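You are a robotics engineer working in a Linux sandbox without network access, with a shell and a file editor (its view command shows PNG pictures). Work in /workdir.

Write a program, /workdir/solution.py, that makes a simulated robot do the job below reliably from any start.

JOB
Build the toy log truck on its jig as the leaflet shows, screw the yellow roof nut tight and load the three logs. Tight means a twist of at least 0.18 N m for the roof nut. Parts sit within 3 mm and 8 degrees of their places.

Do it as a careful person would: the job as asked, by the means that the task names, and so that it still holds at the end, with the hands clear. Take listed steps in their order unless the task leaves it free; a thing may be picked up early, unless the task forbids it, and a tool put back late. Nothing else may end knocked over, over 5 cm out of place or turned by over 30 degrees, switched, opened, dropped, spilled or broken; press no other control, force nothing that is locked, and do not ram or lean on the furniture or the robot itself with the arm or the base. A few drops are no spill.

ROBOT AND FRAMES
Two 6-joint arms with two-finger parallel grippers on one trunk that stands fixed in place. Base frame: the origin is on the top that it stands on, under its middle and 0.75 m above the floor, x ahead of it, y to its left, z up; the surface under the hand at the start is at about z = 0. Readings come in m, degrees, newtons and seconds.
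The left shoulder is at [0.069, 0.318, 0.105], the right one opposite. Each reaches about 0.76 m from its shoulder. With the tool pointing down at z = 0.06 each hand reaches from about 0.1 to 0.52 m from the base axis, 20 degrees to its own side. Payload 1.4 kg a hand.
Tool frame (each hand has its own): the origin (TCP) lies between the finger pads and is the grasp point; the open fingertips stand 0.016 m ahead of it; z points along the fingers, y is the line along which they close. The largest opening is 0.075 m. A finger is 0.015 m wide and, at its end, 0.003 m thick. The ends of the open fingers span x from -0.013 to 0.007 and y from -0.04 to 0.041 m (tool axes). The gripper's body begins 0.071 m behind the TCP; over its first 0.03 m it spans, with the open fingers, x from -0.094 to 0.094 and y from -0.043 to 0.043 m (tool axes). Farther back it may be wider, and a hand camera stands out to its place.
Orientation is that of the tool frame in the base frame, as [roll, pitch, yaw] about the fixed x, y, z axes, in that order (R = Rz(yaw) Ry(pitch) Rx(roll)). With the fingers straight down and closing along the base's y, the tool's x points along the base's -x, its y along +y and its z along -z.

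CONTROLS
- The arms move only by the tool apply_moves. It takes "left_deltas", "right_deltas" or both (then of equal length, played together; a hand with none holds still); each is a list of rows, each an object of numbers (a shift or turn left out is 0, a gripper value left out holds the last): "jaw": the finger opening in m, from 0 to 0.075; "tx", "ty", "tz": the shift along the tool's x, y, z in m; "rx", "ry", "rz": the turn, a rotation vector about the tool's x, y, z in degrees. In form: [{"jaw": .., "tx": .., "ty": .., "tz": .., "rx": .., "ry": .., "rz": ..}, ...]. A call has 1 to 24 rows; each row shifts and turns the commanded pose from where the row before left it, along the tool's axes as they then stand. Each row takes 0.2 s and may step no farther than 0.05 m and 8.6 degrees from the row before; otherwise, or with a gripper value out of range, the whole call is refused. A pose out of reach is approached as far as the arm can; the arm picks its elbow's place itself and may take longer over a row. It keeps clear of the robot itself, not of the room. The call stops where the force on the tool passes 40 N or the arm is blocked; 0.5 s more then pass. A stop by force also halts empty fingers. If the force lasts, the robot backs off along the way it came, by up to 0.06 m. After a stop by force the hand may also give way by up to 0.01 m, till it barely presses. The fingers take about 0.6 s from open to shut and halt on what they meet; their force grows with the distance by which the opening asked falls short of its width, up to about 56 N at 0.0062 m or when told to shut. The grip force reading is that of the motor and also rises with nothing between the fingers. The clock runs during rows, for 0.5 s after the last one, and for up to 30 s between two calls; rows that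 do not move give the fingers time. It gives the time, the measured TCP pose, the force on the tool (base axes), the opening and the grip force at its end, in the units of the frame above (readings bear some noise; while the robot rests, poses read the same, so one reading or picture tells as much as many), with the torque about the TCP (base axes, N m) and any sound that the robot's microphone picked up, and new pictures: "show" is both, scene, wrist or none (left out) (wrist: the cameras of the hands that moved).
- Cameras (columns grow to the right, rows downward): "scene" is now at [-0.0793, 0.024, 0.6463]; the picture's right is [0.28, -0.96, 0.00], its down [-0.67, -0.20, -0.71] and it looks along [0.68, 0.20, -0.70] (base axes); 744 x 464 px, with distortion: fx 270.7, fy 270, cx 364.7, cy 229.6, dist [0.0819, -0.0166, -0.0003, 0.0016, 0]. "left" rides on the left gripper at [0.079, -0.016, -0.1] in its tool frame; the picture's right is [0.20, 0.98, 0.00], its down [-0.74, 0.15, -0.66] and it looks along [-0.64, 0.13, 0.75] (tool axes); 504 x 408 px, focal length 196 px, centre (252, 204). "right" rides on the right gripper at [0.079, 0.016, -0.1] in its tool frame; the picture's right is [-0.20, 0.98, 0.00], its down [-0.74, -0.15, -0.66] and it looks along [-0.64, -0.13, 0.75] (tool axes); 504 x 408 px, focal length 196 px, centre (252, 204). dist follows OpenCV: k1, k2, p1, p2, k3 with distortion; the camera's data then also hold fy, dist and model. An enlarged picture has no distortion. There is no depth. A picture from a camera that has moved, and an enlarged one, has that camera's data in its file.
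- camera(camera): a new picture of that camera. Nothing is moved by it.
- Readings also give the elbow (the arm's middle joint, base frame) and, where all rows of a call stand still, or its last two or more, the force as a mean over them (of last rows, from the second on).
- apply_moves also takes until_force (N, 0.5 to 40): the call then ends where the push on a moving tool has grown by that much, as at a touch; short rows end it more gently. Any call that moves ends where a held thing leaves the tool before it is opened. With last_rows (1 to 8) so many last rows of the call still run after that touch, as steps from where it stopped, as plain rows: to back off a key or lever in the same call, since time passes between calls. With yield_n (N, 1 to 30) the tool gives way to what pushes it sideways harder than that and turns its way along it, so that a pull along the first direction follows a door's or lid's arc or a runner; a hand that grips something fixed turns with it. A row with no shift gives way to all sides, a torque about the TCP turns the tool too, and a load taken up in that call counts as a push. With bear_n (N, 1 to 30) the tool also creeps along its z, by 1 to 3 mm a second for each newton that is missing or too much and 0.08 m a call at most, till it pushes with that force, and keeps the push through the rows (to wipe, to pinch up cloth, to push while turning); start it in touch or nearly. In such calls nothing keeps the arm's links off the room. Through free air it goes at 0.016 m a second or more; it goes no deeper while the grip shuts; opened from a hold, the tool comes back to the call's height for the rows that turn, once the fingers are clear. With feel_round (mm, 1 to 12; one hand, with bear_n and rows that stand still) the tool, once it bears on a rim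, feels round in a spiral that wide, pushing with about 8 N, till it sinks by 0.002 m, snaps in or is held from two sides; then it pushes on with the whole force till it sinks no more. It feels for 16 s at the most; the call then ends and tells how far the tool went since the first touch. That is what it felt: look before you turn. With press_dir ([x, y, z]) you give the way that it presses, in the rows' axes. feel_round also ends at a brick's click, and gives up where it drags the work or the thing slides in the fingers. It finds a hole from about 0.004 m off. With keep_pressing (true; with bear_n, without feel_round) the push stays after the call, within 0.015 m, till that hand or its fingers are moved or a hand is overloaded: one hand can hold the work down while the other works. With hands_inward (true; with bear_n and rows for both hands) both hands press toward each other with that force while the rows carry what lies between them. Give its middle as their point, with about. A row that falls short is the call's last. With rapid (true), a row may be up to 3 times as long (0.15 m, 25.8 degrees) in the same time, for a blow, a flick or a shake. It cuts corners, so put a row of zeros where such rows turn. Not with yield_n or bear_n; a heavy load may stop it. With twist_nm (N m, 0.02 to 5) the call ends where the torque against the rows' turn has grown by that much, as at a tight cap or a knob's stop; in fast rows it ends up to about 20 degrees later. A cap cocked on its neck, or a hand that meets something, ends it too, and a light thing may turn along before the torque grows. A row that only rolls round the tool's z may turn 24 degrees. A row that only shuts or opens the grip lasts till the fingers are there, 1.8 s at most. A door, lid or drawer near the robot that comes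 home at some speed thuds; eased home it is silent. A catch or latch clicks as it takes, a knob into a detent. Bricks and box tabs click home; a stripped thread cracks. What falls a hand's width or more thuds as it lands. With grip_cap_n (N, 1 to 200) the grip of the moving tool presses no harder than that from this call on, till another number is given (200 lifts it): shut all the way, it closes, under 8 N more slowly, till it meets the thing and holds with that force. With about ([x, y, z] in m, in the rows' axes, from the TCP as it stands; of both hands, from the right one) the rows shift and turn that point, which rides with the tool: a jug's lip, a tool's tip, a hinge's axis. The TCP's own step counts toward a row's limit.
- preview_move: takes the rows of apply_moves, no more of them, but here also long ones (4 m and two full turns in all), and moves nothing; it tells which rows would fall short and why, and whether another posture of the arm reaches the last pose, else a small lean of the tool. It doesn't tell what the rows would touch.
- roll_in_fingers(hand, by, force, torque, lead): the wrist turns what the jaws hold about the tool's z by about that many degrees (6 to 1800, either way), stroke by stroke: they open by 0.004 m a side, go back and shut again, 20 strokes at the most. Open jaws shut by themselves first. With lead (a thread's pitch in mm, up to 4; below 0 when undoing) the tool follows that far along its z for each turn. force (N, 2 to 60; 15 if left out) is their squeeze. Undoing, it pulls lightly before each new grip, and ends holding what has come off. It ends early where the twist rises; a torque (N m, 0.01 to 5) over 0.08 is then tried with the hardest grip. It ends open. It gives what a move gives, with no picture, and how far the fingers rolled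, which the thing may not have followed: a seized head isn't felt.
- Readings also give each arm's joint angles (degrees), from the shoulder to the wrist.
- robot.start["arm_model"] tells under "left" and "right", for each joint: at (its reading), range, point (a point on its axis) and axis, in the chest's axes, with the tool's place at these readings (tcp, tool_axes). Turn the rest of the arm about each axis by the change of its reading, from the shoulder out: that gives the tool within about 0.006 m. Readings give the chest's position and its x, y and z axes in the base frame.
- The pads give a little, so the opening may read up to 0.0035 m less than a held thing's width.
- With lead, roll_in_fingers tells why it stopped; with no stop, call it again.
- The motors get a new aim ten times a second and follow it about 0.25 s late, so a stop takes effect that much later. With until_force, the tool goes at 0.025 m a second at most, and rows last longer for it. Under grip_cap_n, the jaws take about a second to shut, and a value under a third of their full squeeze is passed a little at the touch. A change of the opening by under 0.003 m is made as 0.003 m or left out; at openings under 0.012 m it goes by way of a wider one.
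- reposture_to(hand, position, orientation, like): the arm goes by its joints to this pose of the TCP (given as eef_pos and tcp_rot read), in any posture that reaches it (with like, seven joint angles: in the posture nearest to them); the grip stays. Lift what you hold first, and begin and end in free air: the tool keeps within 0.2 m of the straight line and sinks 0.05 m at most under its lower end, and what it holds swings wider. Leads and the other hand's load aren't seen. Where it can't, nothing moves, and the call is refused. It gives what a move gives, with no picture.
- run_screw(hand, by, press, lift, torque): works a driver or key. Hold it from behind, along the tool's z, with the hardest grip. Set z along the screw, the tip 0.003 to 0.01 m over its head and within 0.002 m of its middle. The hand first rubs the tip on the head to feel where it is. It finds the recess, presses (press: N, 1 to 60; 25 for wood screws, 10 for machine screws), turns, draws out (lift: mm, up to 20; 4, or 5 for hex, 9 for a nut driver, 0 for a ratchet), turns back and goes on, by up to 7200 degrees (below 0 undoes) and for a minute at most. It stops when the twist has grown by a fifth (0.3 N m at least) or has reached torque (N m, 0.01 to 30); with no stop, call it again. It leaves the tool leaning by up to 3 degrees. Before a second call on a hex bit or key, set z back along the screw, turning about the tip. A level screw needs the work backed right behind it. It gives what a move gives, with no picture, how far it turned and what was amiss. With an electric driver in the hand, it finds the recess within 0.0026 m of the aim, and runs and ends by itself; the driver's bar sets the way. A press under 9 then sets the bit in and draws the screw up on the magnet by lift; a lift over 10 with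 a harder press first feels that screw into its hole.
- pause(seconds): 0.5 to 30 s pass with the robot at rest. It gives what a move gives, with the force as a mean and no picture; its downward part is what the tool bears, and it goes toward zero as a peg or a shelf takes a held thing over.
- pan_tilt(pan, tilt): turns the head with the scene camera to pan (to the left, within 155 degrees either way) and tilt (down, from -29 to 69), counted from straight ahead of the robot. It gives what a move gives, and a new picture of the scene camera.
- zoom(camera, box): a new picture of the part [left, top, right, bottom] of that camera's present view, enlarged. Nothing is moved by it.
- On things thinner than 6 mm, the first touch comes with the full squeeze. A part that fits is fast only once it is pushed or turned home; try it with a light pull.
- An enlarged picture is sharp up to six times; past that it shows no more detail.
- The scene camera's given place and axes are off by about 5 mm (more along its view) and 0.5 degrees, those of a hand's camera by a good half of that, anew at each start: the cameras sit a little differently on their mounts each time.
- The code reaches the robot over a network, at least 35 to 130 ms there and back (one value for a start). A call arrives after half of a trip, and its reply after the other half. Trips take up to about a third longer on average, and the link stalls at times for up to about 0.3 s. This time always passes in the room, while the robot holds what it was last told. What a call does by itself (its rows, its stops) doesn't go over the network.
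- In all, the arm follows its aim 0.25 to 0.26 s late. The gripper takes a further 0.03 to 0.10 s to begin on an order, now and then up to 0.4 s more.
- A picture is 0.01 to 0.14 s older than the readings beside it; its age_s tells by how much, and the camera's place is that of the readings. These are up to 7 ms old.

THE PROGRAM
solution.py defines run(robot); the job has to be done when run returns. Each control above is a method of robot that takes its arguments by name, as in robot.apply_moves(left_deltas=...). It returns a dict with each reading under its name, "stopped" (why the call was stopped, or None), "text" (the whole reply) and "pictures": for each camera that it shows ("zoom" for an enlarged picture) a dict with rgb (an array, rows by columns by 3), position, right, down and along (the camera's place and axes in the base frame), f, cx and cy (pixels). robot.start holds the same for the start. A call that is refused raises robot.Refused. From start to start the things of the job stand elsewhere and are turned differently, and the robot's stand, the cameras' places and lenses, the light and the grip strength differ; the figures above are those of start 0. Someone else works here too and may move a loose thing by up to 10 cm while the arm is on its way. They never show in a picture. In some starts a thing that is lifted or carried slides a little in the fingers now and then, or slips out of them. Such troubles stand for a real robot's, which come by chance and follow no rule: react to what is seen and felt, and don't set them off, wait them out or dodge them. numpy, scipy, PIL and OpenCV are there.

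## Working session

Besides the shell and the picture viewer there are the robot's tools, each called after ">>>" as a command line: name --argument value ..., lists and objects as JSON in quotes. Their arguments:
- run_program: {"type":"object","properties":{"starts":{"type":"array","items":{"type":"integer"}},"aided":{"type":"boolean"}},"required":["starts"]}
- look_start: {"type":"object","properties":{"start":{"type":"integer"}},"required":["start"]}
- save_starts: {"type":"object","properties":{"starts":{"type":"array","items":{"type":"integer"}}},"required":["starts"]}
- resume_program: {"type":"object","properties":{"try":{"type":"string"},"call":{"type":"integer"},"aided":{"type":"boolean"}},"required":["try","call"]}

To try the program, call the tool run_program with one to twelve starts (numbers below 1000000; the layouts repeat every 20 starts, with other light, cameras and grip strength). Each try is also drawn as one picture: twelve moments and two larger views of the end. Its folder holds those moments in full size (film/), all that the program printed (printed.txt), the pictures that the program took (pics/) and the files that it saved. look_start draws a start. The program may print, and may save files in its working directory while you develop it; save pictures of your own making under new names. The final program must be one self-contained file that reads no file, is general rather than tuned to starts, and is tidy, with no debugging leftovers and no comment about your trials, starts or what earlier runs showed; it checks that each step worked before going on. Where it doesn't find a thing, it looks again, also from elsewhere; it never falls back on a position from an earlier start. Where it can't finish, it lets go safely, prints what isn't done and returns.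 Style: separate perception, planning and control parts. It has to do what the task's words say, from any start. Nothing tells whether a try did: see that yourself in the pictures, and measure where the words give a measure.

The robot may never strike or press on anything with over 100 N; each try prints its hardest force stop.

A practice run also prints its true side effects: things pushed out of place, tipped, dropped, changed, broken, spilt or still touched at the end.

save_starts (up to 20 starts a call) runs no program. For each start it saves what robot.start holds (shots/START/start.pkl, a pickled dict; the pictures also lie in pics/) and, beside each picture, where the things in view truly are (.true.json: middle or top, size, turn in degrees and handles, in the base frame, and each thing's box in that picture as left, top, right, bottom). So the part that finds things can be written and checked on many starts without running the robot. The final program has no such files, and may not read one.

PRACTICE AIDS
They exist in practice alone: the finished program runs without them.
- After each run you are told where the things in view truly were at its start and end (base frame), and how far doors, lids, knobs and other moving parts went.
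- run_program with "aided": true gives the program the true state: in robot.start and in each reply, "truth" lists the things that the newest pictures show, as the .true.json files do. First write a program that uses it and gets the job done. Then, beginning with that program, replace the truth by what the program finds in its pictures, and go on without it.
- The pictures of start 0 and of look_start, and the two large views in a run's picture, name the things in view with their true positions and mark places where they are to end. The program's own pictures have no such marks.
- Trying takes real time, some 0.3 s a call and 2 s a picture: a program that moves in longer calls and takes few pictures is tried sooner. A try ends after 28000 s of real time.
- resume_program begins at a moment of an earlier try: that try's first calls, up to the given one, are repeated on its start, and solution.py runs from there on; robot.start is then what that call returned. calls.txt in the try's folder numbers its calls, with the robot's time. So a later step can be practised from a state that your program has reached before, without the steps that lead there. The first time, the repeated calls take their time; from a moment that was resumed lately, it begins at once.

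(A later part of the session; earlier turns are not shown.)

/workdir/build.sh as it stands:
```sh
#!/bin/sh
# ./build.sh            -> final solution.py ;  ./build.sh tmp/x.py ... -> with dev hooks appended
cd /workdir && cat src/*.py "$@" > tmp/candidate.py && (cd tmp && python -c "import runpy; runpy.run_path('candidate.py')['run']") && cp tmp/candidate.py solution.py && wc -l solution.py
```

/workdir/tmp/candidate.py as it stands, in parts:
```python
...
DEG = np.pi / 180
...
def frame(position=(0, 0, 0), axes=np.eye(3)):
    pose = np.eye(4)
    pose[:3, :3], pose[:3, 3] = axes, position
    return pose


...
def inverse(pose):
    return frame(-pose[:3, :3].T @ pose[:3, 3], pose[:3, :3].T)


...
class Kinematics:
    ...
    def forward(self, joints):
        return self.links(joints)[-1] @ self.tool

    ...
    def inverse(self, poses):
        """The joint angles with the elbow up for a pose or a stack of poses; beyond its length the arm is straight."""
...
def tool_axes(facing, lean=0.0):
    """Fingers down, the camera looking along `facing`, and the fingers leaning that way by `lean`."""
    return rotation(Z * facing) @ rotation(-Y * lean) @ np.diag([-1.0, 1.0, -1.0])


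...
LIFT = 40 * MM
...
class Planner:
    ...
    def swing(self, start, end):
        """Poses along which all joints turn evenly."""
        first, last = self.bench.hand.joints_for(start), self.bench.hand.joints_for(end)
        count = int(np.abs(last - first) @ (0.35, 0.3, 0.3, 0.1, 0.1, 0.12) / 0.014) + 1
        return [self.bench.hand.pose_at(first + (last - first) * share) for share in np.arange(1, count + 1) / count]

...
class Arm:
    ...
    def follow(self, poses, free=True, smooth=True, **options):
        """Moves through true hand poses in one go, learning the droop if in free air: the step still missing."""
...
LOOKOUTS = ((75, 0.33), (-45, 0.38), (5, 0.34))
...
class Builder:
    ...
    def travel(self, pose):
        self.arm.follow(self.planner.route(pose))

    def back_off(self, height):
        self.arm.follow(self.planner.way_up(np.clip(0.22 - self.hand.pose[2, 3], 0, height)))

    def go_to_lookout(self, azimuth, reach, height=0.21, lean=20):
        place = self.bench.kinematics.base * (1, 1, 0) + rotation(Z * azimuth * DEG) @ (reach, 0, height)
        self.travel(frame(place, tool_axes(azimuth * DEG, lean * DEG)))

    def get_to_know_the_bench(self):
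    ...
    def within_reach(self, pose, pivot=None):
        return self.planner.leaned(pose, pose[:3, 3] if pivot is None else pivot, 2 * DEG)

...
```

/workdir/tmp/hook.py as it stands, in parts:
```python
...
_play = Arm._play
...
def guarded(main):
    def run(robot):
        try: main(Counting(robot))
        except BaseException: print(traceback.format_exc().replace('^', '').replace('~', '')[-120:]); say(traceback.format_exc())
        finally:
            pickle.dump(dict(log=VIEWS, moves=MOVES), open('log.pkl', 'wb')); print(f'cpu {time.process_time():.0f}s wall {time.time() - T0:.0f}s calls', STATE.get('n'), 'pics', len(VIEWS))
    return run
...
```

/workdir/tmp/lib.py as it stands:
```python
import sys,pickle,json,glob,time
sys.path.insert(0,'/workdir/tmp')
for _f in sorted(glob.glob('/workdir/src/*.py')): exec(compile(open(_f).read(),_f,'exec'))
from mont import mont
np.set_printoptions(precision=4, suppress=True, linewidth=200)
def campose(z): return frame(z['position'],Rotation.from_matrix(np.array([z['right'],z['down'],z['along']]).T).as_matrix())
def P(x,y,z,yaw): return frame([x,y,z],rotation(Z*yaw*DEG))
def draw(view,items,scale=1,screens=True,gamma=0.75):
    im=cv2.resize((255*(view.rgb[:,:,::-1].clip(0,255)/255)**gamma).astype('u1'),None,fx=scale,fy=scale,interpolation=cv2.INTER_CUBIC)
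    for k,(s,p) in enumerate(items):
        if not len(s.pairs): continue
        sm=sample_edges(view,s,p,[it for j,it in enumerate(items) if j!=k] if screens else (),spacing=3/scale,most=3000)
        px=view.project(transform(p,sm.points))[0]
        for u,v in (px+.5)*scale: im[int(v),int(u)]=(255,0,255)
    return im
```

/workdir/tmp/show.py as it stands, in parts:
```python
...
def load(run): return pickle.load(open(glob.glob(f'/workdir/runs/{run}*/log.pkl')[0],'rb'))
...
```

```bash
cd /workdir; cat > tmp/x_moves.py <<'E'
import pickle,sys,numpy as np
np.set_printoptions(precision=1,suppress=True,linewidth=200)
d=pickle.load(open(f'/workdir/runs/{sys.argv[1]}/log.pkl','rb'))
a,b=float(sys.argv[2]),float(sys.argv[3])
for m in d['moves']:
    if a<=m['t']<=b: print(round(m['t'],1),'aim',np.degrees(m['aims'][-1]),'got-aim',np.degrees(m['q']-m['aims'][-1]),m['force'])
E
python3 tmp/x_moves.py 027_start9 205 330; grep -n "c2[23][0-9]\]" runs/027_start9/log.txt | head -3; python3 - <<'E'
import pickle,numpy as np
s=pickle.load(open('/workdir/shots/9/start.pkl','rb'))
m=s['arm_model']['left']
for k in m: print(k,m[k])
print(s['left_joint angles'])
E
```

```text
209.6 aim [-12.   -0.7 112.6  62.3  93.4  78.3] got-aim [-0.2  0.3  0.4 -0.3  0.1 -0.1] [1.8, 0.1, -0.2]
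211.1 aim [-12.2  -0.  115.4  58.8  93.3  78. ] got-aim [-0.1  0.2  0.1 -0.1  0.2  0.2] [-0.6, -0.4, -1.4]
212.1 aim [-12.2   0.7 117.7  55.8  93.4  77.9] got-aim [-0.2  0.2 -0.9  1.2  0.   0.3] [0.5, -1.1, 3.5]
213.9 aim [-12.2   0.3 117.1  56.8  93.4  78. ] got-aim [-0.2  0.6 -0.3  0.3  0.   0.1] [0.2, 0.4, -1.2]
216.0 aim [-12.1  -1.3 110.1  64.9  93.3  78.1] got-aim [-0.2  0.   0.2 -0.   0.1 -0. ] [1.6, 0.3, 1.0]
221.9 aim [-37.8  54.9  33.8  73.1 107.5  51. ] got-aim [ 0.1 -0.3 -1.2 -0.4 -0.3  0.4] [-9.8, -7.6, -4.0]
229.7 aim [-37.6  51.9  30.3  75.8 107.7  51. ] got-aim [ 0.   1.  -4.7 -5.1 -0.1  0.2] [-6.9, -2.8, -5.3]
243.0 aim [-77.5   5.   78.   72.   90.6  -2.8] got-aim [  0.1  -2.4   8.9 -10.2  -2.7   1.5] [1.4, 3.7, 3.6]
257.7 aim [-39.2  58.   28.2  77.6 105.   46. ] got-aim [ 0.1  4.4 -9.9 -4.2 -0.4 -0.1] [-5.2, -3.7, 0.2]
264.2 aim [-39.3  55.3  33.3  69.7 104.6  45. ] got-aim [-0.   3.   1.9 -8.5 -0.8 -0.6] [9.7, 7.2, 2.6]
272.3 aim [-77.5   4.8  77.8  73.   91.   -2.5] got-aim [  0.4  -0.9  11.6 -14.6  -2.9   0.6] [1.4, 4.4, 4.2]
285.8 aim [-38.8  53.8  36.6  66.8 100.3  22. ] got-aim [ -0.2   0.9   6.9 -11.   -1.2  -0.9] [-9.2, -6.4, -4.0]
290.7 aim [-38.   53.7  34.7  67.8 100.7  22.7] got-aim [ -0.1   0.9   5.5 -10.7  -1.1  -1. ] [-4.4, -3.0, -1.8]
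291.6 aim [-38.4  53.5  34.4  68.2 100.3  23. ] got-aim [  0.1   0.8   4.9 -10.4  -0.9  -1. ] [-3.5, -1.9, -1.5]
292.6 aim [-38.3  53.5  34.2  68.5 100.5  23.3] got-aim [  0.    0.9   5.  -10.6  -1.   -1.2] [-2.1, -1.8, -1.0]
293.6 aim [-38.4  51.2  44.9  60.  100.4  23.5] got-aim [ 0.   4.4 -1.6 -6.8 -0.9 -1.2] [3.4, 2.9, 1.8]
294.7 aim [-38.3  51.1  47.5  57.5 100.4  23.1] got-aim [ 0.2  3.6 -2.  -6.1 -0.4 -0.9] [6.4, 4.5, 6.0]
296.0 aim [-38.4  51.3  47.4  57.6 100.   22.6] got-aim [ 0.1  3.5 -1.9 -6.2 -0.2 -0.7] [-5.5, -3.7, 1.2]
297.0 aim [-38.4  51.1  47.6  57.8  99.8  22.8] got-aim [ 0.1  3.7 -2.  -6.5 -0.2 -0.9] [0.0, -0.3, 2.7]
299.7 aim [-38.3  55.8  31.8  65.4 100.1  22.7] got-aim [ 0.3  1.   4.4 -9.3 -0.5 -0.7] [-5.4, -3.7, -3.5]
303.5 aim [-60.6  24.1  84.3  72.2  91.2   0.5] got-aim [  0.8   4.2   1.2 -10.5  -1.6  -0.1] [2.0, 2.4, 2.3]
304.6 aim [-61.3  24.5  89.3  66.6  91.6   0. ] got-aim [ 1.1  4.  -1.1 -7.4 -2.5 -0. ] [4.6, 4.8, 8.7]
305.7 aim [-61.3  25.1  90.7  64.7  91.6  -0. ] got-aim [ 1.1  3.4 -2.4 -5.7 -2.5  0. ] [3.4, 4.6, 15.0]
306.7 aim [-61.3  25.2  91.   64.2  91.6  -0. ] got-aim [ 1.1  2.8 -2.  -6.  -2.5  0. ] [1.2, 0.1, 14.3]
307.6 aim [-60.8  26.5  87.8  62.4  90.    0.4] got-aim [ 0.7  2.7 -0.4 -2.6 -1.4 -0.3] [-2.9, -5.9, 10.8]
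309.9 aim [-60.5  26.2  80.8  68.2  89.2   0.7] got-aim [  0.7   3.1   2.9 -10.5  -2.   -0. ] [-0.9, -3.5, 0.0]
315.9 aim [-78.1   3.3  75.8  75.8  91.6  -2.3] got-aim [  0.4  -1.7  14.1 -14.9  -3.2   0.5] [0.7, 1.6, 1.9]
326.4 aim [46.7 14.3 63.2 78.2 92.3  2.3] got-aim [ -0.3  -7.3  23.3 -16.7   3.3  -2.8] [-0.3, 2.0, -2.9]
305:[ 216.0 c220]   v126 scene f2013 chass 0.68/66 d0.1,0.0; wheel 0.74/232 d0.1,0.1; wheel 0.77/217 d0.0,0.0; wheel 0.70/185 d0.1,0.0; deck 0.91/300 d0.5,0.2; cab 0.74/261 d0.0,0.0
306:[ 216.0 c220] CHECK True deck [0.0, -0.5, 0.0, -0.0, -0.0, 0.1]
307:[ 216.0 c220] ===== hood cpu 63 wall 400
at [0.46, 25.78, 0.0, 78.52, 76.99, 89.66, 0.31]
range [[-148.0, 173.0], [-88.0, 118.0], [0.0, 0.0], [2.0, 175.0], [-88.0, 88.0], [2.0, 178.0], [-118.0, 118.0]]
point [[0.06, 0.3, -0.0409], [0.08, 0.2998, 0.0], [0.08, 0.2998, 0.0], [0.1948, 0.2989, 0.2378], [0.447, 0.2969, 0.2354], [0.4849, 0.2966, 0.1605], [0.4446, 0.2967, 0.1261]]
axis [[0.0, 0.0, -1.0], [0.008, 1.0, 0.0], [0.0, 0.0, 0.0], [0.008, 1.0, 0.0], [0.008, 1.0, 0.0], [0.9997, -0.008, -0.0225], [0.0225, 0.0057, 0.9997]]
slides [False, False, False, False, False, False, False]
tcp [0.3976, 0.2961, -0.0038]
tool_axes [[-0.9997, 0.0026, 0.0225], [0.0025, 1.0, -0.0058], [-0.0225, -0.0057, -0.9997]]
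[0.5, 25.8, 0.0, 78.5, 77.0, 89.7, 0.3]
```

```bash
cd /workdir; cat tmp/resume.py; ls tmp | tr '\n' ' '; cat tmp/x_odd.py | head -30
```

```text
# resume.py RUN CALL [extra.py...] -> builds solution.py that goes on from that state
import sys,glob,base64,pickle,zlib,subprocess,numpy as np
f=glob.glob(f'/workdir/runs/{sys.argv[1]}*/state_{sys.argv[2]}.bin')[0]
st=pickle.load(open('/workdir/shots/0/start.pkl','rb'))
for p in st['pictures'].values(): p['rgb']=np.zeros(p['rgb'].shape,'u1')
open('/workdir/tmp/resumed.py','w').write(f"""
START0 = {base64.b64encode(zlib.compress(pickle.dumps(st)))!r}
BLOB = {base64.b64encode(open(f,'rb').read())!r}
def main(robot):
    STATE['n'] = {sys.argv[2]}; steps = leaflet_steps(); b = thaw(base64.b64decode(BLOB), robot, steps); b.get_to_know_the_bench = lambda: None; b.build(steps)
run = guarded(main)
""")
subprocess.run(['/workdir/build.sh','tmp/hook.py','tmp/resumed.py',*sys.argv[3:]])
ba2.pkl base.py cam3.pkl candidate.py dev.py e1.py e2.py e3.py edit.py hook.py lg.sh lib.py log.txt m.png m1.png models0.py mont.py multi.py ortho.py paints.pkl plan_test.py resume.py resumed.py show.py snapb.py state.py sum.sh t1.py t10.py t11.py t12.py t13.py t14.py t15.py t16.py t2.py t20.py t21.py t22.py t3.py t4.py t5.py t6.py t6b.py t7.py t8.py t9.py t_err.py t_fit.py t_fit2.py t_fit3.py t_g.py t_loc.py t_q.py t_stake.py t_sup.py t_tone.py t_x.py v.py x_err.py x_moves.py x_nut.py x_odd.py x_prev.py x_strip.py 
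def main(robot):
    b = Builder(robot); b.get_to_know_the_bench(); steps = leaflet_steps()
    for name in ('roof nut', 'exhaust stack'):
        seat = next(s for s in steps if s.name == name); STATE['tag'] = name; say('=====', name)
        if name == 'exhaust stack':
            st = b.bench.one(STACK)
            if st and st.middle()[2] > .03: continue
            seat = Seat(name, STACK, CHASSIS, (92, 0, 50), (12,))
        for attempt in range(5):
            try:
                t = b.find(seat.kind); tr = b.planner.transfer(t, seat); b.take(t, tr.grasp)
                b.put_on_mat(t, tr if not tr.direct else b.planner.setting_down(t, b.grasp))
                print(name, 'moved', tr.direct)
                if tr.direct: break
            except Mishap as m:
                print(m); b.bench.shunned.append(b.striving if b.striving is not None else np.eye(4)); b.recover(seat, False)
run = guarded(main)
```

```bash
cd /workdir; cat > tmp/x_far.py <<'E'
def main(robot):
    b = Builder(robot); b.get_to_know_the_bench()
    raw = robot._r
    class Spy:
        def __getattr__(s, n):
            f = getattr(robot, n)
            def call(**k):
                r = f(**k)
                if n == 'apply_moves': print(len(k['left_deltas']), r['stopped'], '|', r['text'].split('\n')[0][:420], '| joints', r['left_joint angles'])
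                return r
            return call
    b.arm.robot = Spy()
    b.travel(frame((.341, .326, .15), tool_axes(90 * DEG, 3 * DEG)))
    b.travel(b.within_reach(frame((.468, .630, .074), tool_axes(91 * DEG, 21 * DEG))))
    print(np.degrees(b.hand.joints), np.degrees(b.bench.kinematics.inverse(b.arm.aim)))
    b.back_off(LIFT)
    print(np.degrees(b.hand.joints), np.degrees(b.bench.kinematics.inverse(b.arm.aim)))
    b.go_to_lookout(*LOOKOUTS[0])
    print(np.degrees(b.hand.joints), np.degrees(b.bench.kinematics.inverse(b.arm.aim)))
    print(b.arm.reply['text'])
run = guarded(main)
E
./build.sh tmp/hook.py tmp/x_far.py
```

```text
2493 solution.py
```

>>> run_program --starts '[9]'

```text
start 9: the program ran to its end; ended at 62 s after 35 calls; force stops 0; side effects: none; picture: runs/028_start9/film.png
truly, at the start (base frame, m): wheel set middle [0.262, 0.529, 0.035], turned -90.0 degrees; wheel set middle [0.262, 0.614, 0.035], turned -90.0 degrees; wheel set middle [0.262, 0.699, 0.035], turned -90.0 degrees; truck deck middle [0.377, 0.631, 0.019], turned -90.0 degrees; truck cab middle [0.451, 0.337, 0.043], turned 78.0 degrees; truck hood middle [0.472, 0.631, 0.025], turned -90.0 degrees; cab roof middle [0.475, 0.748, 0.019], turned -172.0 degrees; exhaust stack middle [0.468, 0.273, 0.033], turned -108.0 degrees; load stake middle [0.247, 0.08, 0.039], turned -90.0 degrees; load stake middle [0.297, 0.08, 0.039], turned -90.0 degrees; load stake middle [0.347, 0.08, 0.039], turned -90.0 degrees; load stake middle [0.397, 0.08, 0.039], turned -90.0 degrees; toy log middle [0.267, -0.032, 0.02], turned -158.0 degrees; toy log middle [0.337, -0.032, 0.02], turned -158.0 degrees; toy log middle [0.407, -0.032, 0.02], turned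 -157.0 degrees; roof nut middle [0.222, 0.026, 0.022], turned 23.0 degrees
truly, at the end (base frame, m): wheel set middle [0.262, 0.529, 0.035], turned -90.0 degrees; truck deck middle [0.377, 0.631, 0.019], turned -90.0 degrees; truck cab middle [0.451, 0.337, 0.043], turned 78.0 degrees; truck hood middle [0.471, 0.631, 0.025], turned -90.0 degrees; cab roof middle [0.475, 0.748, 0.019], turned -172.0 degrees; exhaust stack middle [0.468, 0.273, 0.033], turned -108.0 degrees; load stake middle [0.247, 0.08, 0.039], turned -90.0 degrees; load stake middle [0.297, 0.08, 0.039], turned -90.0 degrees; load stake middle [0.347, 0.08, 0.039], turned -90.0 degrees; load stake middle [0.397, 0.08, 0.039], turned -90.0 degrees; toy log middle [0.267, -0.032, 0.02], turned -159.0 degrees; toy log middle [0.337, -0.032, 0.02], turned -158.0 degrees; toy log middle [0.407, -0.032, 0.02], turned -157.0 degrees; roof nut middle [0.222, 0.026, 0.022], turned 23.0 degrees; truck chassis middle [0.342, 0.332, 0.08], turned -90.0 degrees; log truck jig board middle [0.352, 0.33, 0.019], turned -90.0 degrees
22 None | time: 53.8 | joints [-12.2, -1.2, 0.0, 98.2, 77.3, 93.4, 77.2]
13 None | time: 57.5 | joints [-38.4, 54.4, 0.0, 36.3, 71.9, 107.3, 51.2]
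[-38.37  54.38  36.37  71.84 107.27  51.22] [-38.33  53.8   36.4   71.63 107.66  51.22]
3 None | time: 58.6 | joints [-38.1, 53.6, 0.0, 26.1, 71.4, 107.6, 51.3]
[-38.1   53.43  26.46  71.18 107.63  51.38] [-38.33  52.44  29.63  76.9  107.63  51.27]
15 None | time: 62.4 | joints [-77.7, 5.0, 0.0, 75.9, 72.8, 90.8, -2.2]
[-77.66   4.93  75.99  72.73  90.81  -2.2 ] [-77.82   4.47  77.9   71.67  90.45  -2.55]
time: 62.4
left_eef_pos: [0.1292, 0.6354, 0.2314]
left_tcp_rot: [178.1, 26.3, -104.8]
left_force: [2.6, 0.5, 3.5]
left_moment: [-0.01, 0.01, 0.07]
left_width: 0.075
left_grip_force: 0.0
left_joint angles: [-77.7, 5.0, 0.0, 75.9, 72.8, 90.8, -2.2]
left_elbow: [0.0691, 0.342, 0.368]
right_eef_pos: [0.3955, -0.2967, 0.1214]
right_tcp_rot: [179.8, -2.5, -180.0]
right_force: [-0.4, 0.0, 0.2]
right_moment: [0.02, 0.06, -0.01]
right_width: 0.075
right_grip_force: 0.0
right_joint angles: [0.4, 26.6, 0.0, 72.9, 83.0, 89.8, 0.4]
right_elbow: [0.1978, -0.299, 0.3411]
left joints allow a turn about the tool's z of: [120.0, -120.0]
chest position: [0.0, 0.0001, 0.1052]
chest axes: [[1.0, 0.0, 0.0], [0.0, 1.0, 0.0], [0.0, 0.0, 1.0]]
head pan, tilt: [33.0, 50.1]
cpu 28s wall 87s calls 35 pics 22
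```

```bash
cd /workdir; cat > tmp/x_far.py <<'E'
def main(robot):
    b = Builder(robot); K = b.bench.kinematics
    class Spy:
        def __getattr__(s, n):
            f = getattr(robot, n)
            def call(**k):
                if n == 'apply_moves' and len(k['left_deltas']) < 6:
                    print('rows', [np.round([r.get(c, 0) * (1000 if c[0] == 't' else 1) for c in ('tx', 'ty', 'tz', 'rx', 'ry', 'rz')], 1).tolist() for r in k['left_deltas']])
                    print('preview', robot.preview_move(left_deltas=k['left_deltas'])['text'][:400])
                r = f(**k)
                if n == 'apply_moves': print(len(k['left_deltas']), r['stopped'], r['time'], len(r['text']), 'joints', r['left_joint angles'], r['left_force'])
                return r
            return call
    b.arm.robot = Spy()
    def tell(): print('   aim', np.degrees(K.inverse(b.arm.aim)).round(1), 'got', np.degrees(b.hand.joints).round(1))
    b.travel(frame((.341, .45, .2), tool_axes(90 * DEG, 20 * DEG)))
    b.arm.follow(b.planner.swing(b.hand.pose, K.forward(np.radians([-38.33, 53.8, 36.4, 71.63, 107.66, 51.22])))); tell()
    b.arm._play(np.radians([[-38.33, 52.44, 29.63, 76.9, 107.63, 51.27]]), True); tell()
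    for _ in range(2):
        r = robot.pause(seconds=1); print(r['left_joint angles'])
    for e in (36, 32, 30, 28, 26, 28, 32, 36, 44):
        b.arm._play(np.radians([[-38.33, 50, e, 72, 107.63, 51.27]]), True); tell()
run = guarded(main)
E
./build.sh tmp/hook.py tmp/x_far.py
```

```text
2495 solution.py
```

>>> run_program --starts '[9]'

```text
start 9: the program ran to its end; ended at 21 s after 24 calls; force stops 0; side effects: none; picture: runs/029_start9/film.png
truly, at the start (base frame, m): wheel set middle [0.262, 0.529, 0.035], turned -90.0 degrees; wheel set middle [0.262, 0.614, 0.035], turned -90.0 degrees; wheel set middle [0.262, 0.699, 0.035], turned -90.0 degrees; truck deck middle [0.377, 0.631, 0.019], turned -90.0 degrees; truck cab middle [0.451, 0.337, 0.043], turned 78.0 degrees; truck hood middle [0.472, 0.631, 0.025], turned -90.0 degrees; cab roof middle [0.475, 0.748, 0.019], turned -172.0 degrees; exhaust stack middle [0.468, 0.273, 0.033], turned -108.0 degrees; load stake middle [0.247, 0.08, 0.039], turned -90.0 degrees; load stake middle [0.297, 0.08, 0.039], turned -90.0 degrees; load stake middle [0.347, 0.08, 0.039], turned -90.0 degrees; load stake middle [0.397, 0.08, 0.039], turned -90.0 degrees; toy log middle [0.267, -0.032, 0.02], turned -158.0 degrees; toy log middle [0.337, -0.032, 0.02], turned -158.0 degrees; toy log middle [0.407, -0.032, 0.02], turned -157.0 degrees; roof nut middle [0.222, 0.026, 0.022], turned 23.0 degrees
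truly, at the end (base frame, m): wheel set middle [0.262, 0.529, 0.035], turned -90.0 degrees; wheel set middle [0.262, 0.614, 0.035], turned -90.0 degrees; wheel set middle [0.262, 0.699, 0.035], turned -90.0 degrees; truck deck middle [0.377, 0.631, 0.019], turned -90.0 degrees; truck cab middle [0.451, 0.337, 0.043], turned 78.0 degrees; truck hood middle [0.472, 0.631, 0.025], turned -90.0 degrees; exhaust stack middle [0.468, 0.273, 0.033], turned -108.0 degrees; load stake middle [0.247, 0.08, 0.039], turned -90.0 degrees; load stake middle [0.297, 0.08, 0.039], turned -90.0 degrees; load stake middle [0.347, 0.08, 0.039], turned -90.0 degrees; load stake middle [0.397, 0.08, 0.039], turned -90.0 degrees; toy log middle [0.267, -0.032, 0.02], turned -159.0 degrees; toy log middle [0.337, -0.032, 0.02], turned -159.0 degrees; toy log middle [0.407, -0.032, 0.02], turned -157.0 degrees; roof nut middle [0.222, 0.026, 0.022], turned 23.0 degrees; log truck leaflet middle [0.637, 0.53, 0.133], turned -90.0 degrees
 107.5, 51.5]
[-38.3, 51.2, 0.0, 31.4, 74.5, 107.6, 51.5]
rows [[1.5, -1.6, 6.7, 0.7, -0.6, -0.3], [0, 0, 0, 0, 0, 0]]
preview every row is in reach
2 None 12.4 757 joints [-38.1, 50.6, 0.0, 36.7, 71.9, 107.5, 51.5] [12.6, 9.5, 4.3]
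   aim [-38.3  50.   36.   72.  107.6  51.3] got [-38.1  50.7  36.6  71.9 107.6  51.5]
rows [[-14.9, -10.7, -15.5, 3.0, -2.4, -1.2], [0, 0, 0, 0, 0, 0]]
preview every row is in reach
2 None 13.4 759 joints [-38.2, 48.8, 0.0, 35.3, 70.4, 107.8, 51.5] [-1.8, -1.1, -1.0]
   aim [-38.3  50.   32.   72.  107.6  51.3] got [-38.2  48.8  35.2  70.5 107.7  51.5]
rows [[-7.5, -5.5, -7.6, 1.5, -1.2, -0.6], [0, 0, 0, 0, 0, 0]]
preview every row is in reach
2 None 14.4 762 joints [-38.2, 48.4, 0.0, 33.2, 70.4, 107.7, 51.5] [-7.3, -5.8, -5.5]
   aim [-38.3  50.   30.   72.  107.6  51.3] got [-38.2  48.5  33.   70.5 107.7  51.5]
rows [[-7.5, -5.5, -7.6, 1.5, -1.2, -0.6], [0, 0, 0, 0, 0, 0]]
preview every row is in reach
2 None 15.4 760 joints [-38.2, 48.3, 0.0, 31.1, 70.1, 107.7, 51.5] [-9.9, -6.6, -4.9]
   aim [-38.3  50.   28.   72.  107.6  51.3] got [-38.2  48.   31.7  69.7 107.7  51.4]
rows [[-7.5, -5.5, -7.6, 1.5, -1.2, -0.6], [0, 0, 0, 0, 0, 0]]
preview every row is in reach
2 None 16.4 760 joints [-38.3, 49.3, 0.0, 28.1, 71.2, 107.6, 51.5] [-7.3, -5.5, -6.5]
   aim [-38.3  50.   26.   72.  107.6  51.3] got [-38.3  49.1  28.6  70.9 107.6  51.5]
rows [[7.6, 5.8, 7.3, -1.5, 1.2, 0.6], [0, 0, 0, 0, 0, 0]]
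preview every row is in reach
2 None 17.5 760 joints [-38.2, 49.7, 0.0, 28.4, 71.3, 107.7, 51.5] [4.0, 4.1, 3.4]
   aim [-38.3  50.   28.   72.  107.6  51.3] got [-38.2  49.5  29.   70.9 107.6  51.5]
rows [[15.3, 11.8, 14.3, -3.0, 2.4, 1.2], [0, 0, 0, 0, 0, 0]]
preview every row is in reach
2 None 18.5 759 joints [-38.2, 50.3, 0.0, 31.8, 72.3, 107.8, 51.4] [5.2, 5.3, 3.0]
   aim [-38.3  50.   32.   72.  107.6  51.3] got [-38.2  50.2  32.1  72.2 107.7  51.4]
rows [[15.3, 11.8, 14.3, -3.0, 2.4, 1.2], [0, 0, 0, 0, 0, 0]]
preview every row is in reach
2 None 19.5 757 joints [-38.2, 50.5, 0.0, 35.5, 72.2, 107.8, 51.4] [5.4, 3.7, 2.9]
   aim [-38.3  50.   36.   72.  107.6  51.3] got [-38.1  50.4  35.8  72.  107.8  51.4]
rows [[15.5, 12.3, 13.6, -3.0, 2.4, 1.2], [15.1, 11.3, 14.9, -3.0, 2.4, 1.2], [0, 0, 0, 0, 0, 0]]
preview every row is in reach
3 None 20.7 756 joints [-38.4, 50.7, 0.0, 43.0, 72.8, 107.7, 51.5] [7.1, 5.1, 2.2]
   aim [-38.3  50.   44.   72.  107.6  51.3] got [-38.4  50.6  43.2  72.7 107.7  51.4]
cpu 0s wall 18s calls 24 pics 0
```

```bash
cd /workdir; head -14 runs/029_start9/printed.txt; grep -n "move" runs/028_start9/log.txt | tail -4
```

```text
19 None 4.5 761 joints [-25.4, 9.0, 0.0, 76.4, 84.7, 107.6, 62.6] [-2.2, -0.2, -2.4]
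10 None 7.1 760 joints [-38.4, 53.5, 0.0, 38.4, 71.2, 107.7, 51.5] [-9.1, -6.7, -4.1]
   aim [-38.6  53.9  36.5  71.8 107.9  51.3] got [-38.4  53.3  38.8  71.  107.8  51.5]
rows [[-7.5, -1.7, -20.3, 1.4, -0.8, -0.3], [-7.7, -2.2, -20.1, 1.4, -0.8, -0.3], [0, 0, 0, 0, 0, 0]]
preview every row is in reach
3 None 8.3 762 joints [-38.3, 51.2, 0.0, 32.5, 74.6, 107.6, 51.5] [-8.6, -5.2, -5.7]
   aim [-38.3  52.4  29.6  76.9 107.6  51.3] got [-38.3  51.2  32.5  74.6 107.6  51.5]
[-38.3, 51.2, 0.0, 32.3, 74.6, 107.5, 51.5]
[-38.3, 51.2, 0.0, 31.4, 74.5, 107.6, 51.5]
rows [[1.5, -1.6, 6.7, 0.7, -0.6, -0.3], [0, 0, 0, 0, 0, 0]]
preview every row is in reach
2 None 12.4 757 joints [-38.1, 50.6, 0.0, 36.7, 71.9, 107.5, 51.5] [12.6, 9.5, 4.3]
   aim [-38.3  50.   36.   72.  107.6  51.3] got [-38.1  50.7  36.6  71.9 107.6  51.5]
rows [[-14.9, -10.7, -15.5, 3.0, -2.4, -1.2], [0, 0, 0, 0, 0, 0]]
67:[  53.8 c32]     move 23 (339,323,151) face 89 lean 3 miss [2.5, 2.6, -1.5, 0.3, 0.0, 0.9] F [0.9, -1.0, 0.3] Mz -0.05  
68:[  57.5 c33]     move 67 (466,629,66) face 91 lean 20 miss [2.4, 0.9, 7.5, 1.0, -0.7, -0.3] F [-9.9, -7.2, -3.0] Mz -0.01  
69:[  58.6 c34]     move 4 (491,648,125) face 95 lean 28 miss [-25.6, -19.1, -18.7, -5.5, 6.5, -0.1] F [-0.6, 0.5, -2.9] Mz -0.02  
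70:[  62.4 c35]     move 64 (144,618,218) face 75 lean 21 miss [1.2, 0.8, -8.3, -0.7, -0.3, -0.4] F [2.6, 0.5, 3.5] Mz 0.07  
```

```bash
cd /workdir; cat > solution.py <<'E'
def run(robot):
    print(robot.start['text'][:900])
E
```

```text
(no output)
```

>>> resume_program --try "027_start9" --call 227

```text
start 9: the program ran to its end; ended at 230 s after 0 calls; force stops 0; side effects: none; picture: runs/030_start9/film.png
truly, at the start (base frame, m): wheel set middle [0.262, 0.529, 0.035], turned -90.0 degrees; wheel set middle [0.262, 0.614, 0.035], turned -90.0 degrees; wheel set middle [0.262, 0.699, 0.035], turned -90.0 degrees; truck deck middle [0.377, 0.631, 0.019], turned -90.0 degrees; truck cab middle [0.451, 0.337, 0.043], turned 78.0 degrees; truck hood middle [0.472, 0.631, 0.025], turned -90.0 degrees; cab roof middle [0.475, 0.748, 0.019], turned -172.0 degrees; exhaust stack middle [0.468, 0.273, 0.033], turned -108.0 degrees; load stake middle [0.247, 0.08, 0.039], turned -90.0 degrees; load stake middle [0.297, 0.08, 0.039], turned -90.0 degrees; load stake middle [0.347, 0.08, 0.039], turned -90.0 degrees; load stake middle [0.397, 0.08, 0.039], turned -90.0 degrees; toy log middle [0.267, -0.032, 0.02], turned -158.0 degrees; toy log middle [0.337, -0.032, 0.02], turned -158.0 degrees; toy log middle [0.407, -0.032, 0.02], turned -157.0 degrees; roof nut middle [0.222, 0.026, 0.022], turned 23.0 degrees
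truly, at the end (base frame, m): wheel set middle [0.341, 0.425, 0.036], turned -90.0 degrees; wheel set middle [0.341, 0.365, 0.036], turned -90.0 degrees; wheel set middle [0.342, 0.24, 0.036], turned 90.0 degrees; truck deck middle [0.341, 0.331, 0.051], turned -90.0 degrees; truck cab middle [0.478, 0.406, 0.043], turned 75.0 degrees; truck hood middle [0.47, 0.631, 0.025], turned -93.0 degrees; cab roof middle [0.475, 0.748, 0.019], turned -172.0 degrees; exhaust stack middle [0.468, 0.273, 0.033], turned -108.0 degrees; load stake middle [0.247, 0.08, 0.039], turned -90.0 degrees; load stake middle [0.297, 0.08, 0.039], turned -90.0 degrees; load stake middle [0.347, 0.08, 0.039], turned -90.0 degrees; load stake middle [0.397, 0.08, 0.039], turned -90.0 degrees; toy log middle [0.267, -0.032, 0.02], turned 180.0 degrees; toy log middle [0.337, -0.032, 0.02], turned 179.0 degrees; toy log middle [0.407, -0.032, 0.02], turned 1.0 degrees; roof nut middle [0.222, 0.026, 0.022], turned 23.0 degrees
time: 229.7
left_eef_pos: [0.4923, 0.655, 0.1483]
left_tcp_rot: [-164.0, 31.4, -81.8]
left_force: [-6.6, -3.3, -5.2]
left_moment: [0.55, -0.75, 0.01]
left_width: 0.0696
left_grip_force: 0.0
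left_joint angles: [-37.6, 52.8, 0.0, 26.0, 70.5, 107.5, 51.2]
left_elbow: [0.2422, 0.441, 0.2648]
right_eef_pos: [0.3955, -0.2966, 0.1213]
right_tcp_rot: [179.8, -2.5, -180.0]
right_force: [-0.6, -0.5, -0.1]
right_moment: [0.0, 0.01, -0.01]
right_width: 0.075
right_grip_force: 0.0
right_joint angles: [0.4, 26.6, 0.0, 72.9, 83.0, 89.8, 0.4]
right_elbow: [0.1978, -0.299, 0.3411]
left joints allow a turn about the tool's z of: [0.0, -60.0]
chest position: [0.0, 0.0001, 0.1052]
chest axes: [[1.0, 0.0, 0.0], [0.0, 1.0, 0.0], [0.0, 0.0, 1.0]]
head pan, tilt: [33.1, 50.2]
```

```bash
cd /workdir; python3 tmp/show.py 027_start9 2 0.9 128b 127 140b 151b; ls runs/028_start9/film
```

```text
00_0s.png
01_7s.png
02_9s.png
03_9s.png
04_28s.png
05_34s.png
06_40s.png
07_46s.png
08_54s.png
09_54s.png
10_62s.png
11_62s.png
```

View /workdir/tmp/m.png

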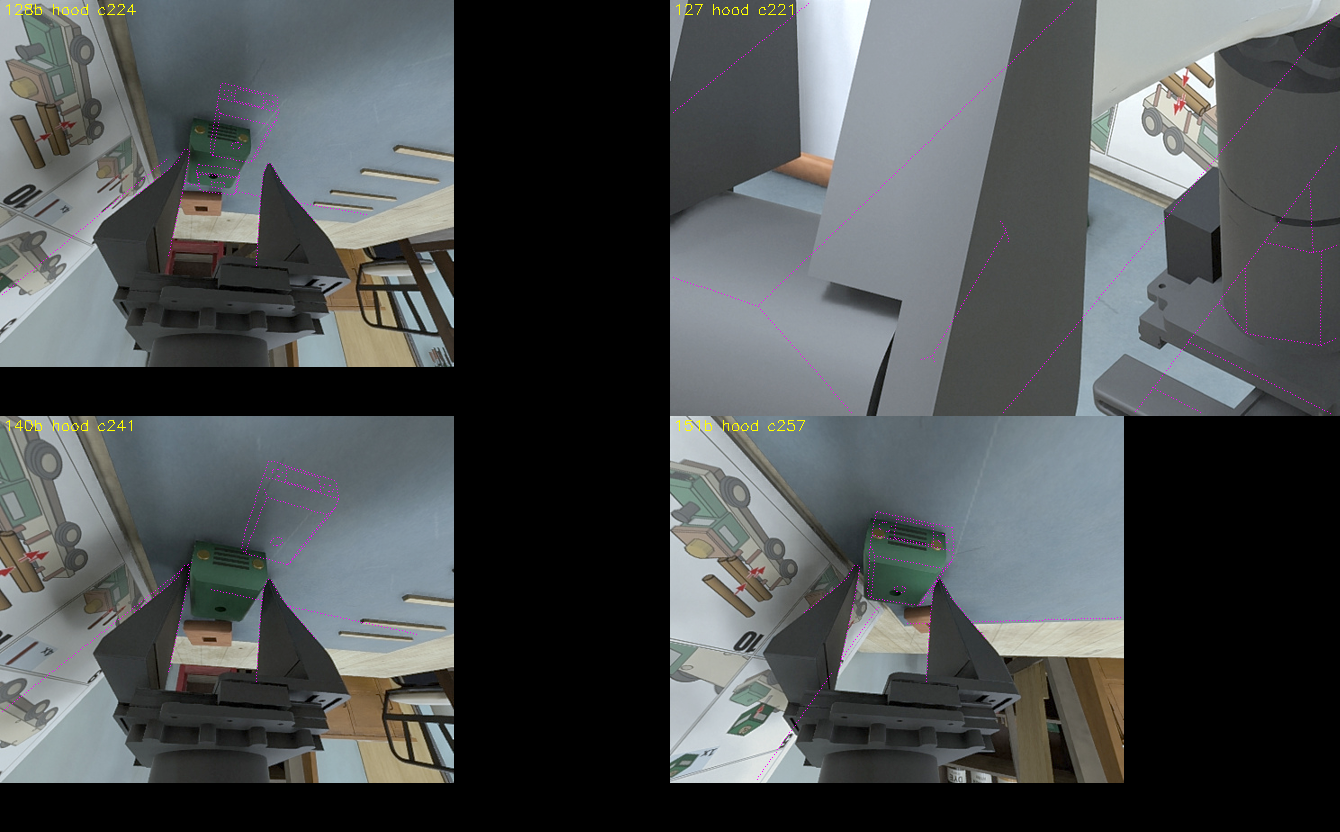

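```bash
cd /workdir; cat > tmp/x_elbow.py <<'E'
import pickle,sys,glob,numpy as np
np.set_printoptions(precision=1,suppress=True,linewidth=200)
for f in sorted(glob.glob('/workdir/runs/027_*/log.pkl')+glob.glob('/workdir/runs/021_*/log.pkl')):
    d=pickle.load(open(f,'rb')); out=[]
    M=d['moves']
    for lo,hi in ((0,30),(30,34),(34,38),(38,42),(42,46),(46,52),(52,60),(60,70)):
        e=[np.abs(np.degrees(m['q']-m['aims'][-1]))[1:4].max() for m in M if lo<=np.degrees(m['aims'][-1][2])<hi]
        out.append(f"{lo}: {np.max(e):.1f}/{len(e)}" if e else f'{lo}: -')
    err=np.degrees(d['log'][-1]['after']['errors'])
    print(f.split('/')[3],' | '.join(out),'off',err[1:4],'sag',err[7:10])
E
python3 tmp/x_elbow.py
```

```text
021_start0 0: 2.3/2 | 30: 1.9/5 | 34: 0.7/1 | 38: 2.8/8 | 42: 2.5/3 | 46: 2.9/11 | 52: 2.3/7 | 60: 1.9/11 off [-0.3 -0.3  0.7] sag [1.8 0.3 1.5]
021_start10 0: nan/1 | 30: 0.8/1 | 34: - | 38: - | 42: 0.4/1 | 46: - | 52: 0.7/2 | 60: 1.4/2 off [-0.6  2.6  4.6] sag [-1.9  2.8  1.4]
021_start2 0: 3.7/3 | 30: 2.1/1 | 34: 1.3/1 | 38: 1.9/3 | 42: 2.1/4 | 46: 0.6/4 | 52: 1.9/7 | 60: 1.3/11 off [ 0.1  1.2 -0.4] sag [ 0.1 -4.7  7. ]
021_start3 0: 0.5/1 | 30: 1.8/7 | 34: 2.5/3 | 38: 0.7/1 | 42: 2.2/4 | 46: - | 52: 1.4/11 | 60: 1.0/20 off [-0.   1.2  0.7] sag [ 1.6 -5.5  3.6]
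021_start4 0: - | 30: 1.2/3 | 34: 1.7/6 | 38: 0.6/2 | 42: 1.0/4 | 46: 1.2/3 | 52: 2.1/20 | 60: 2.0/30 off [-0.6 -0.2 -2. ] sag [ 1.9  0.2 -0.4]
021_start5 0: - | 30: 2.8/1 | 34: - | 38: - | 42: - | 46: 1.1/3 | 52: 1.0/3 | 60: 1.4/8 off [-0.5 -0.3 -0. ] sag [2.4 1.4 2. ]
021_start6 0: nan/1 | 30: 3.2/15 | 34: 2.7/4 | 38: 2.4/2 | 42: 3.0/3 | 46: 2.2/4 | 52: 0.5/3 | 60: 1.2/14 off [-0.6 -0.4  0.1] sag [2.2 1.4 2.2]
021_start7 0: 0.3/1 | 30: 3.0/5 | 34: 2.3/1 | 38: 1.3/4 | 42: - | 46: 1.3/3 | 52: 0.9/9 | 60: 0.9/13 off [ 0.1  0.9 -1.2] sag [ 0.6 -3.6  3.3]
021_start8 0: 1.4/2 | 30: - | 34: 0.9/1 | 38: 0.3/1 | 42: 1.2/1 | 46: - | 52: 0.5/5 | 60: 1.0/9 off [ 2.5 -2.2  3.6] sag [-1.1  5.6 12.8]
021_start9 0: - | 30: - | 34: - | 38: - | 42: - | 46: - | 52: 4.3/1 | 60: 5.8/30 off [ 3.6 -2.5  4.6] sag [-3.4  4.   8.4]
027_start10 0: 4.1/2 | 30: 4.3/7 | 34: 3.2/3 | 38: 2.3/1 | 42: 2.4/7 | 46: 2.1/18 | 52: 1.9/26 | 60: 1.8/16 off [ 0.1 -0.   6.2] sag [ 1.5 -0.8  3.5]
027_start2 0: - | 30: - | 34: 0.9/3 | 38: 2.1/3 | 42: 1.1/4 | 46: 1.4/7 | 52: 0.9/7 | 60: 1.4/20 off [ 0.2 -0.2  0.1] sag [1.5 0.7 2.9]
027_start3 0: - | 30: - | 34: 2.8/4 | 38: 2.4/4 | 42: 1.4/1 | 46: 1.3/12 | 52: 1.3/21 | 60: 1.0/20 off [0.3 0.  0.8] sag [ 1.6 -0.2  1.6]
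027_start5 0: - | 30: - | 34: 1.3/7 | 38: 1.0/3 | 42: 1.4/2 | 46: 1.7/19 | 52: 1.4/10 | 60: 1.2/16 off [ 0.8 -0.1  0.2] sag [0.7 0.6 3.1]
027_start6 0: - | 30: 2.8/4 | 34: 1.8/8 | 38: 0.9/5 | 42: 1.3/8 | 46: 1.6/15 | 52: 1.6/7 | 60: 1.1/12 off [ 0.2 -0.4  0.5] sag [1.4 0.9 2.6]
027_start7 0: - | 30: - | 34: 2.0/5 | 38: 1.0/7 | 42: 1.7/6 | 46: 1.9/10 | 52: 0.9/14 | 60: 1.3/17 off [ 0.3 -0.1 -1.1] sag [ 1.2 -0.2  1.3]
027_start8 0: - | 30: 5.5/7 | 34: 2.3/7 | 38: 1.7/3 | 42: 1.1/6 | 46: 1.3/16 | 52: 1.3/10 | 60: 1.3/14 off [0.4 0.4 3. ] sag [1.2 0.2 3.5]
027_start9 0: 9.9/1 | 30: 9.3/4 | 34: 11.0/4 | 38: - | 42: 6.8/1 | 46: 6.5/9 | 52: 24.4/8 | 60: 23.6/6 off [0.6 0.3 4.6] sag [0.3 1.4 6. ]
```

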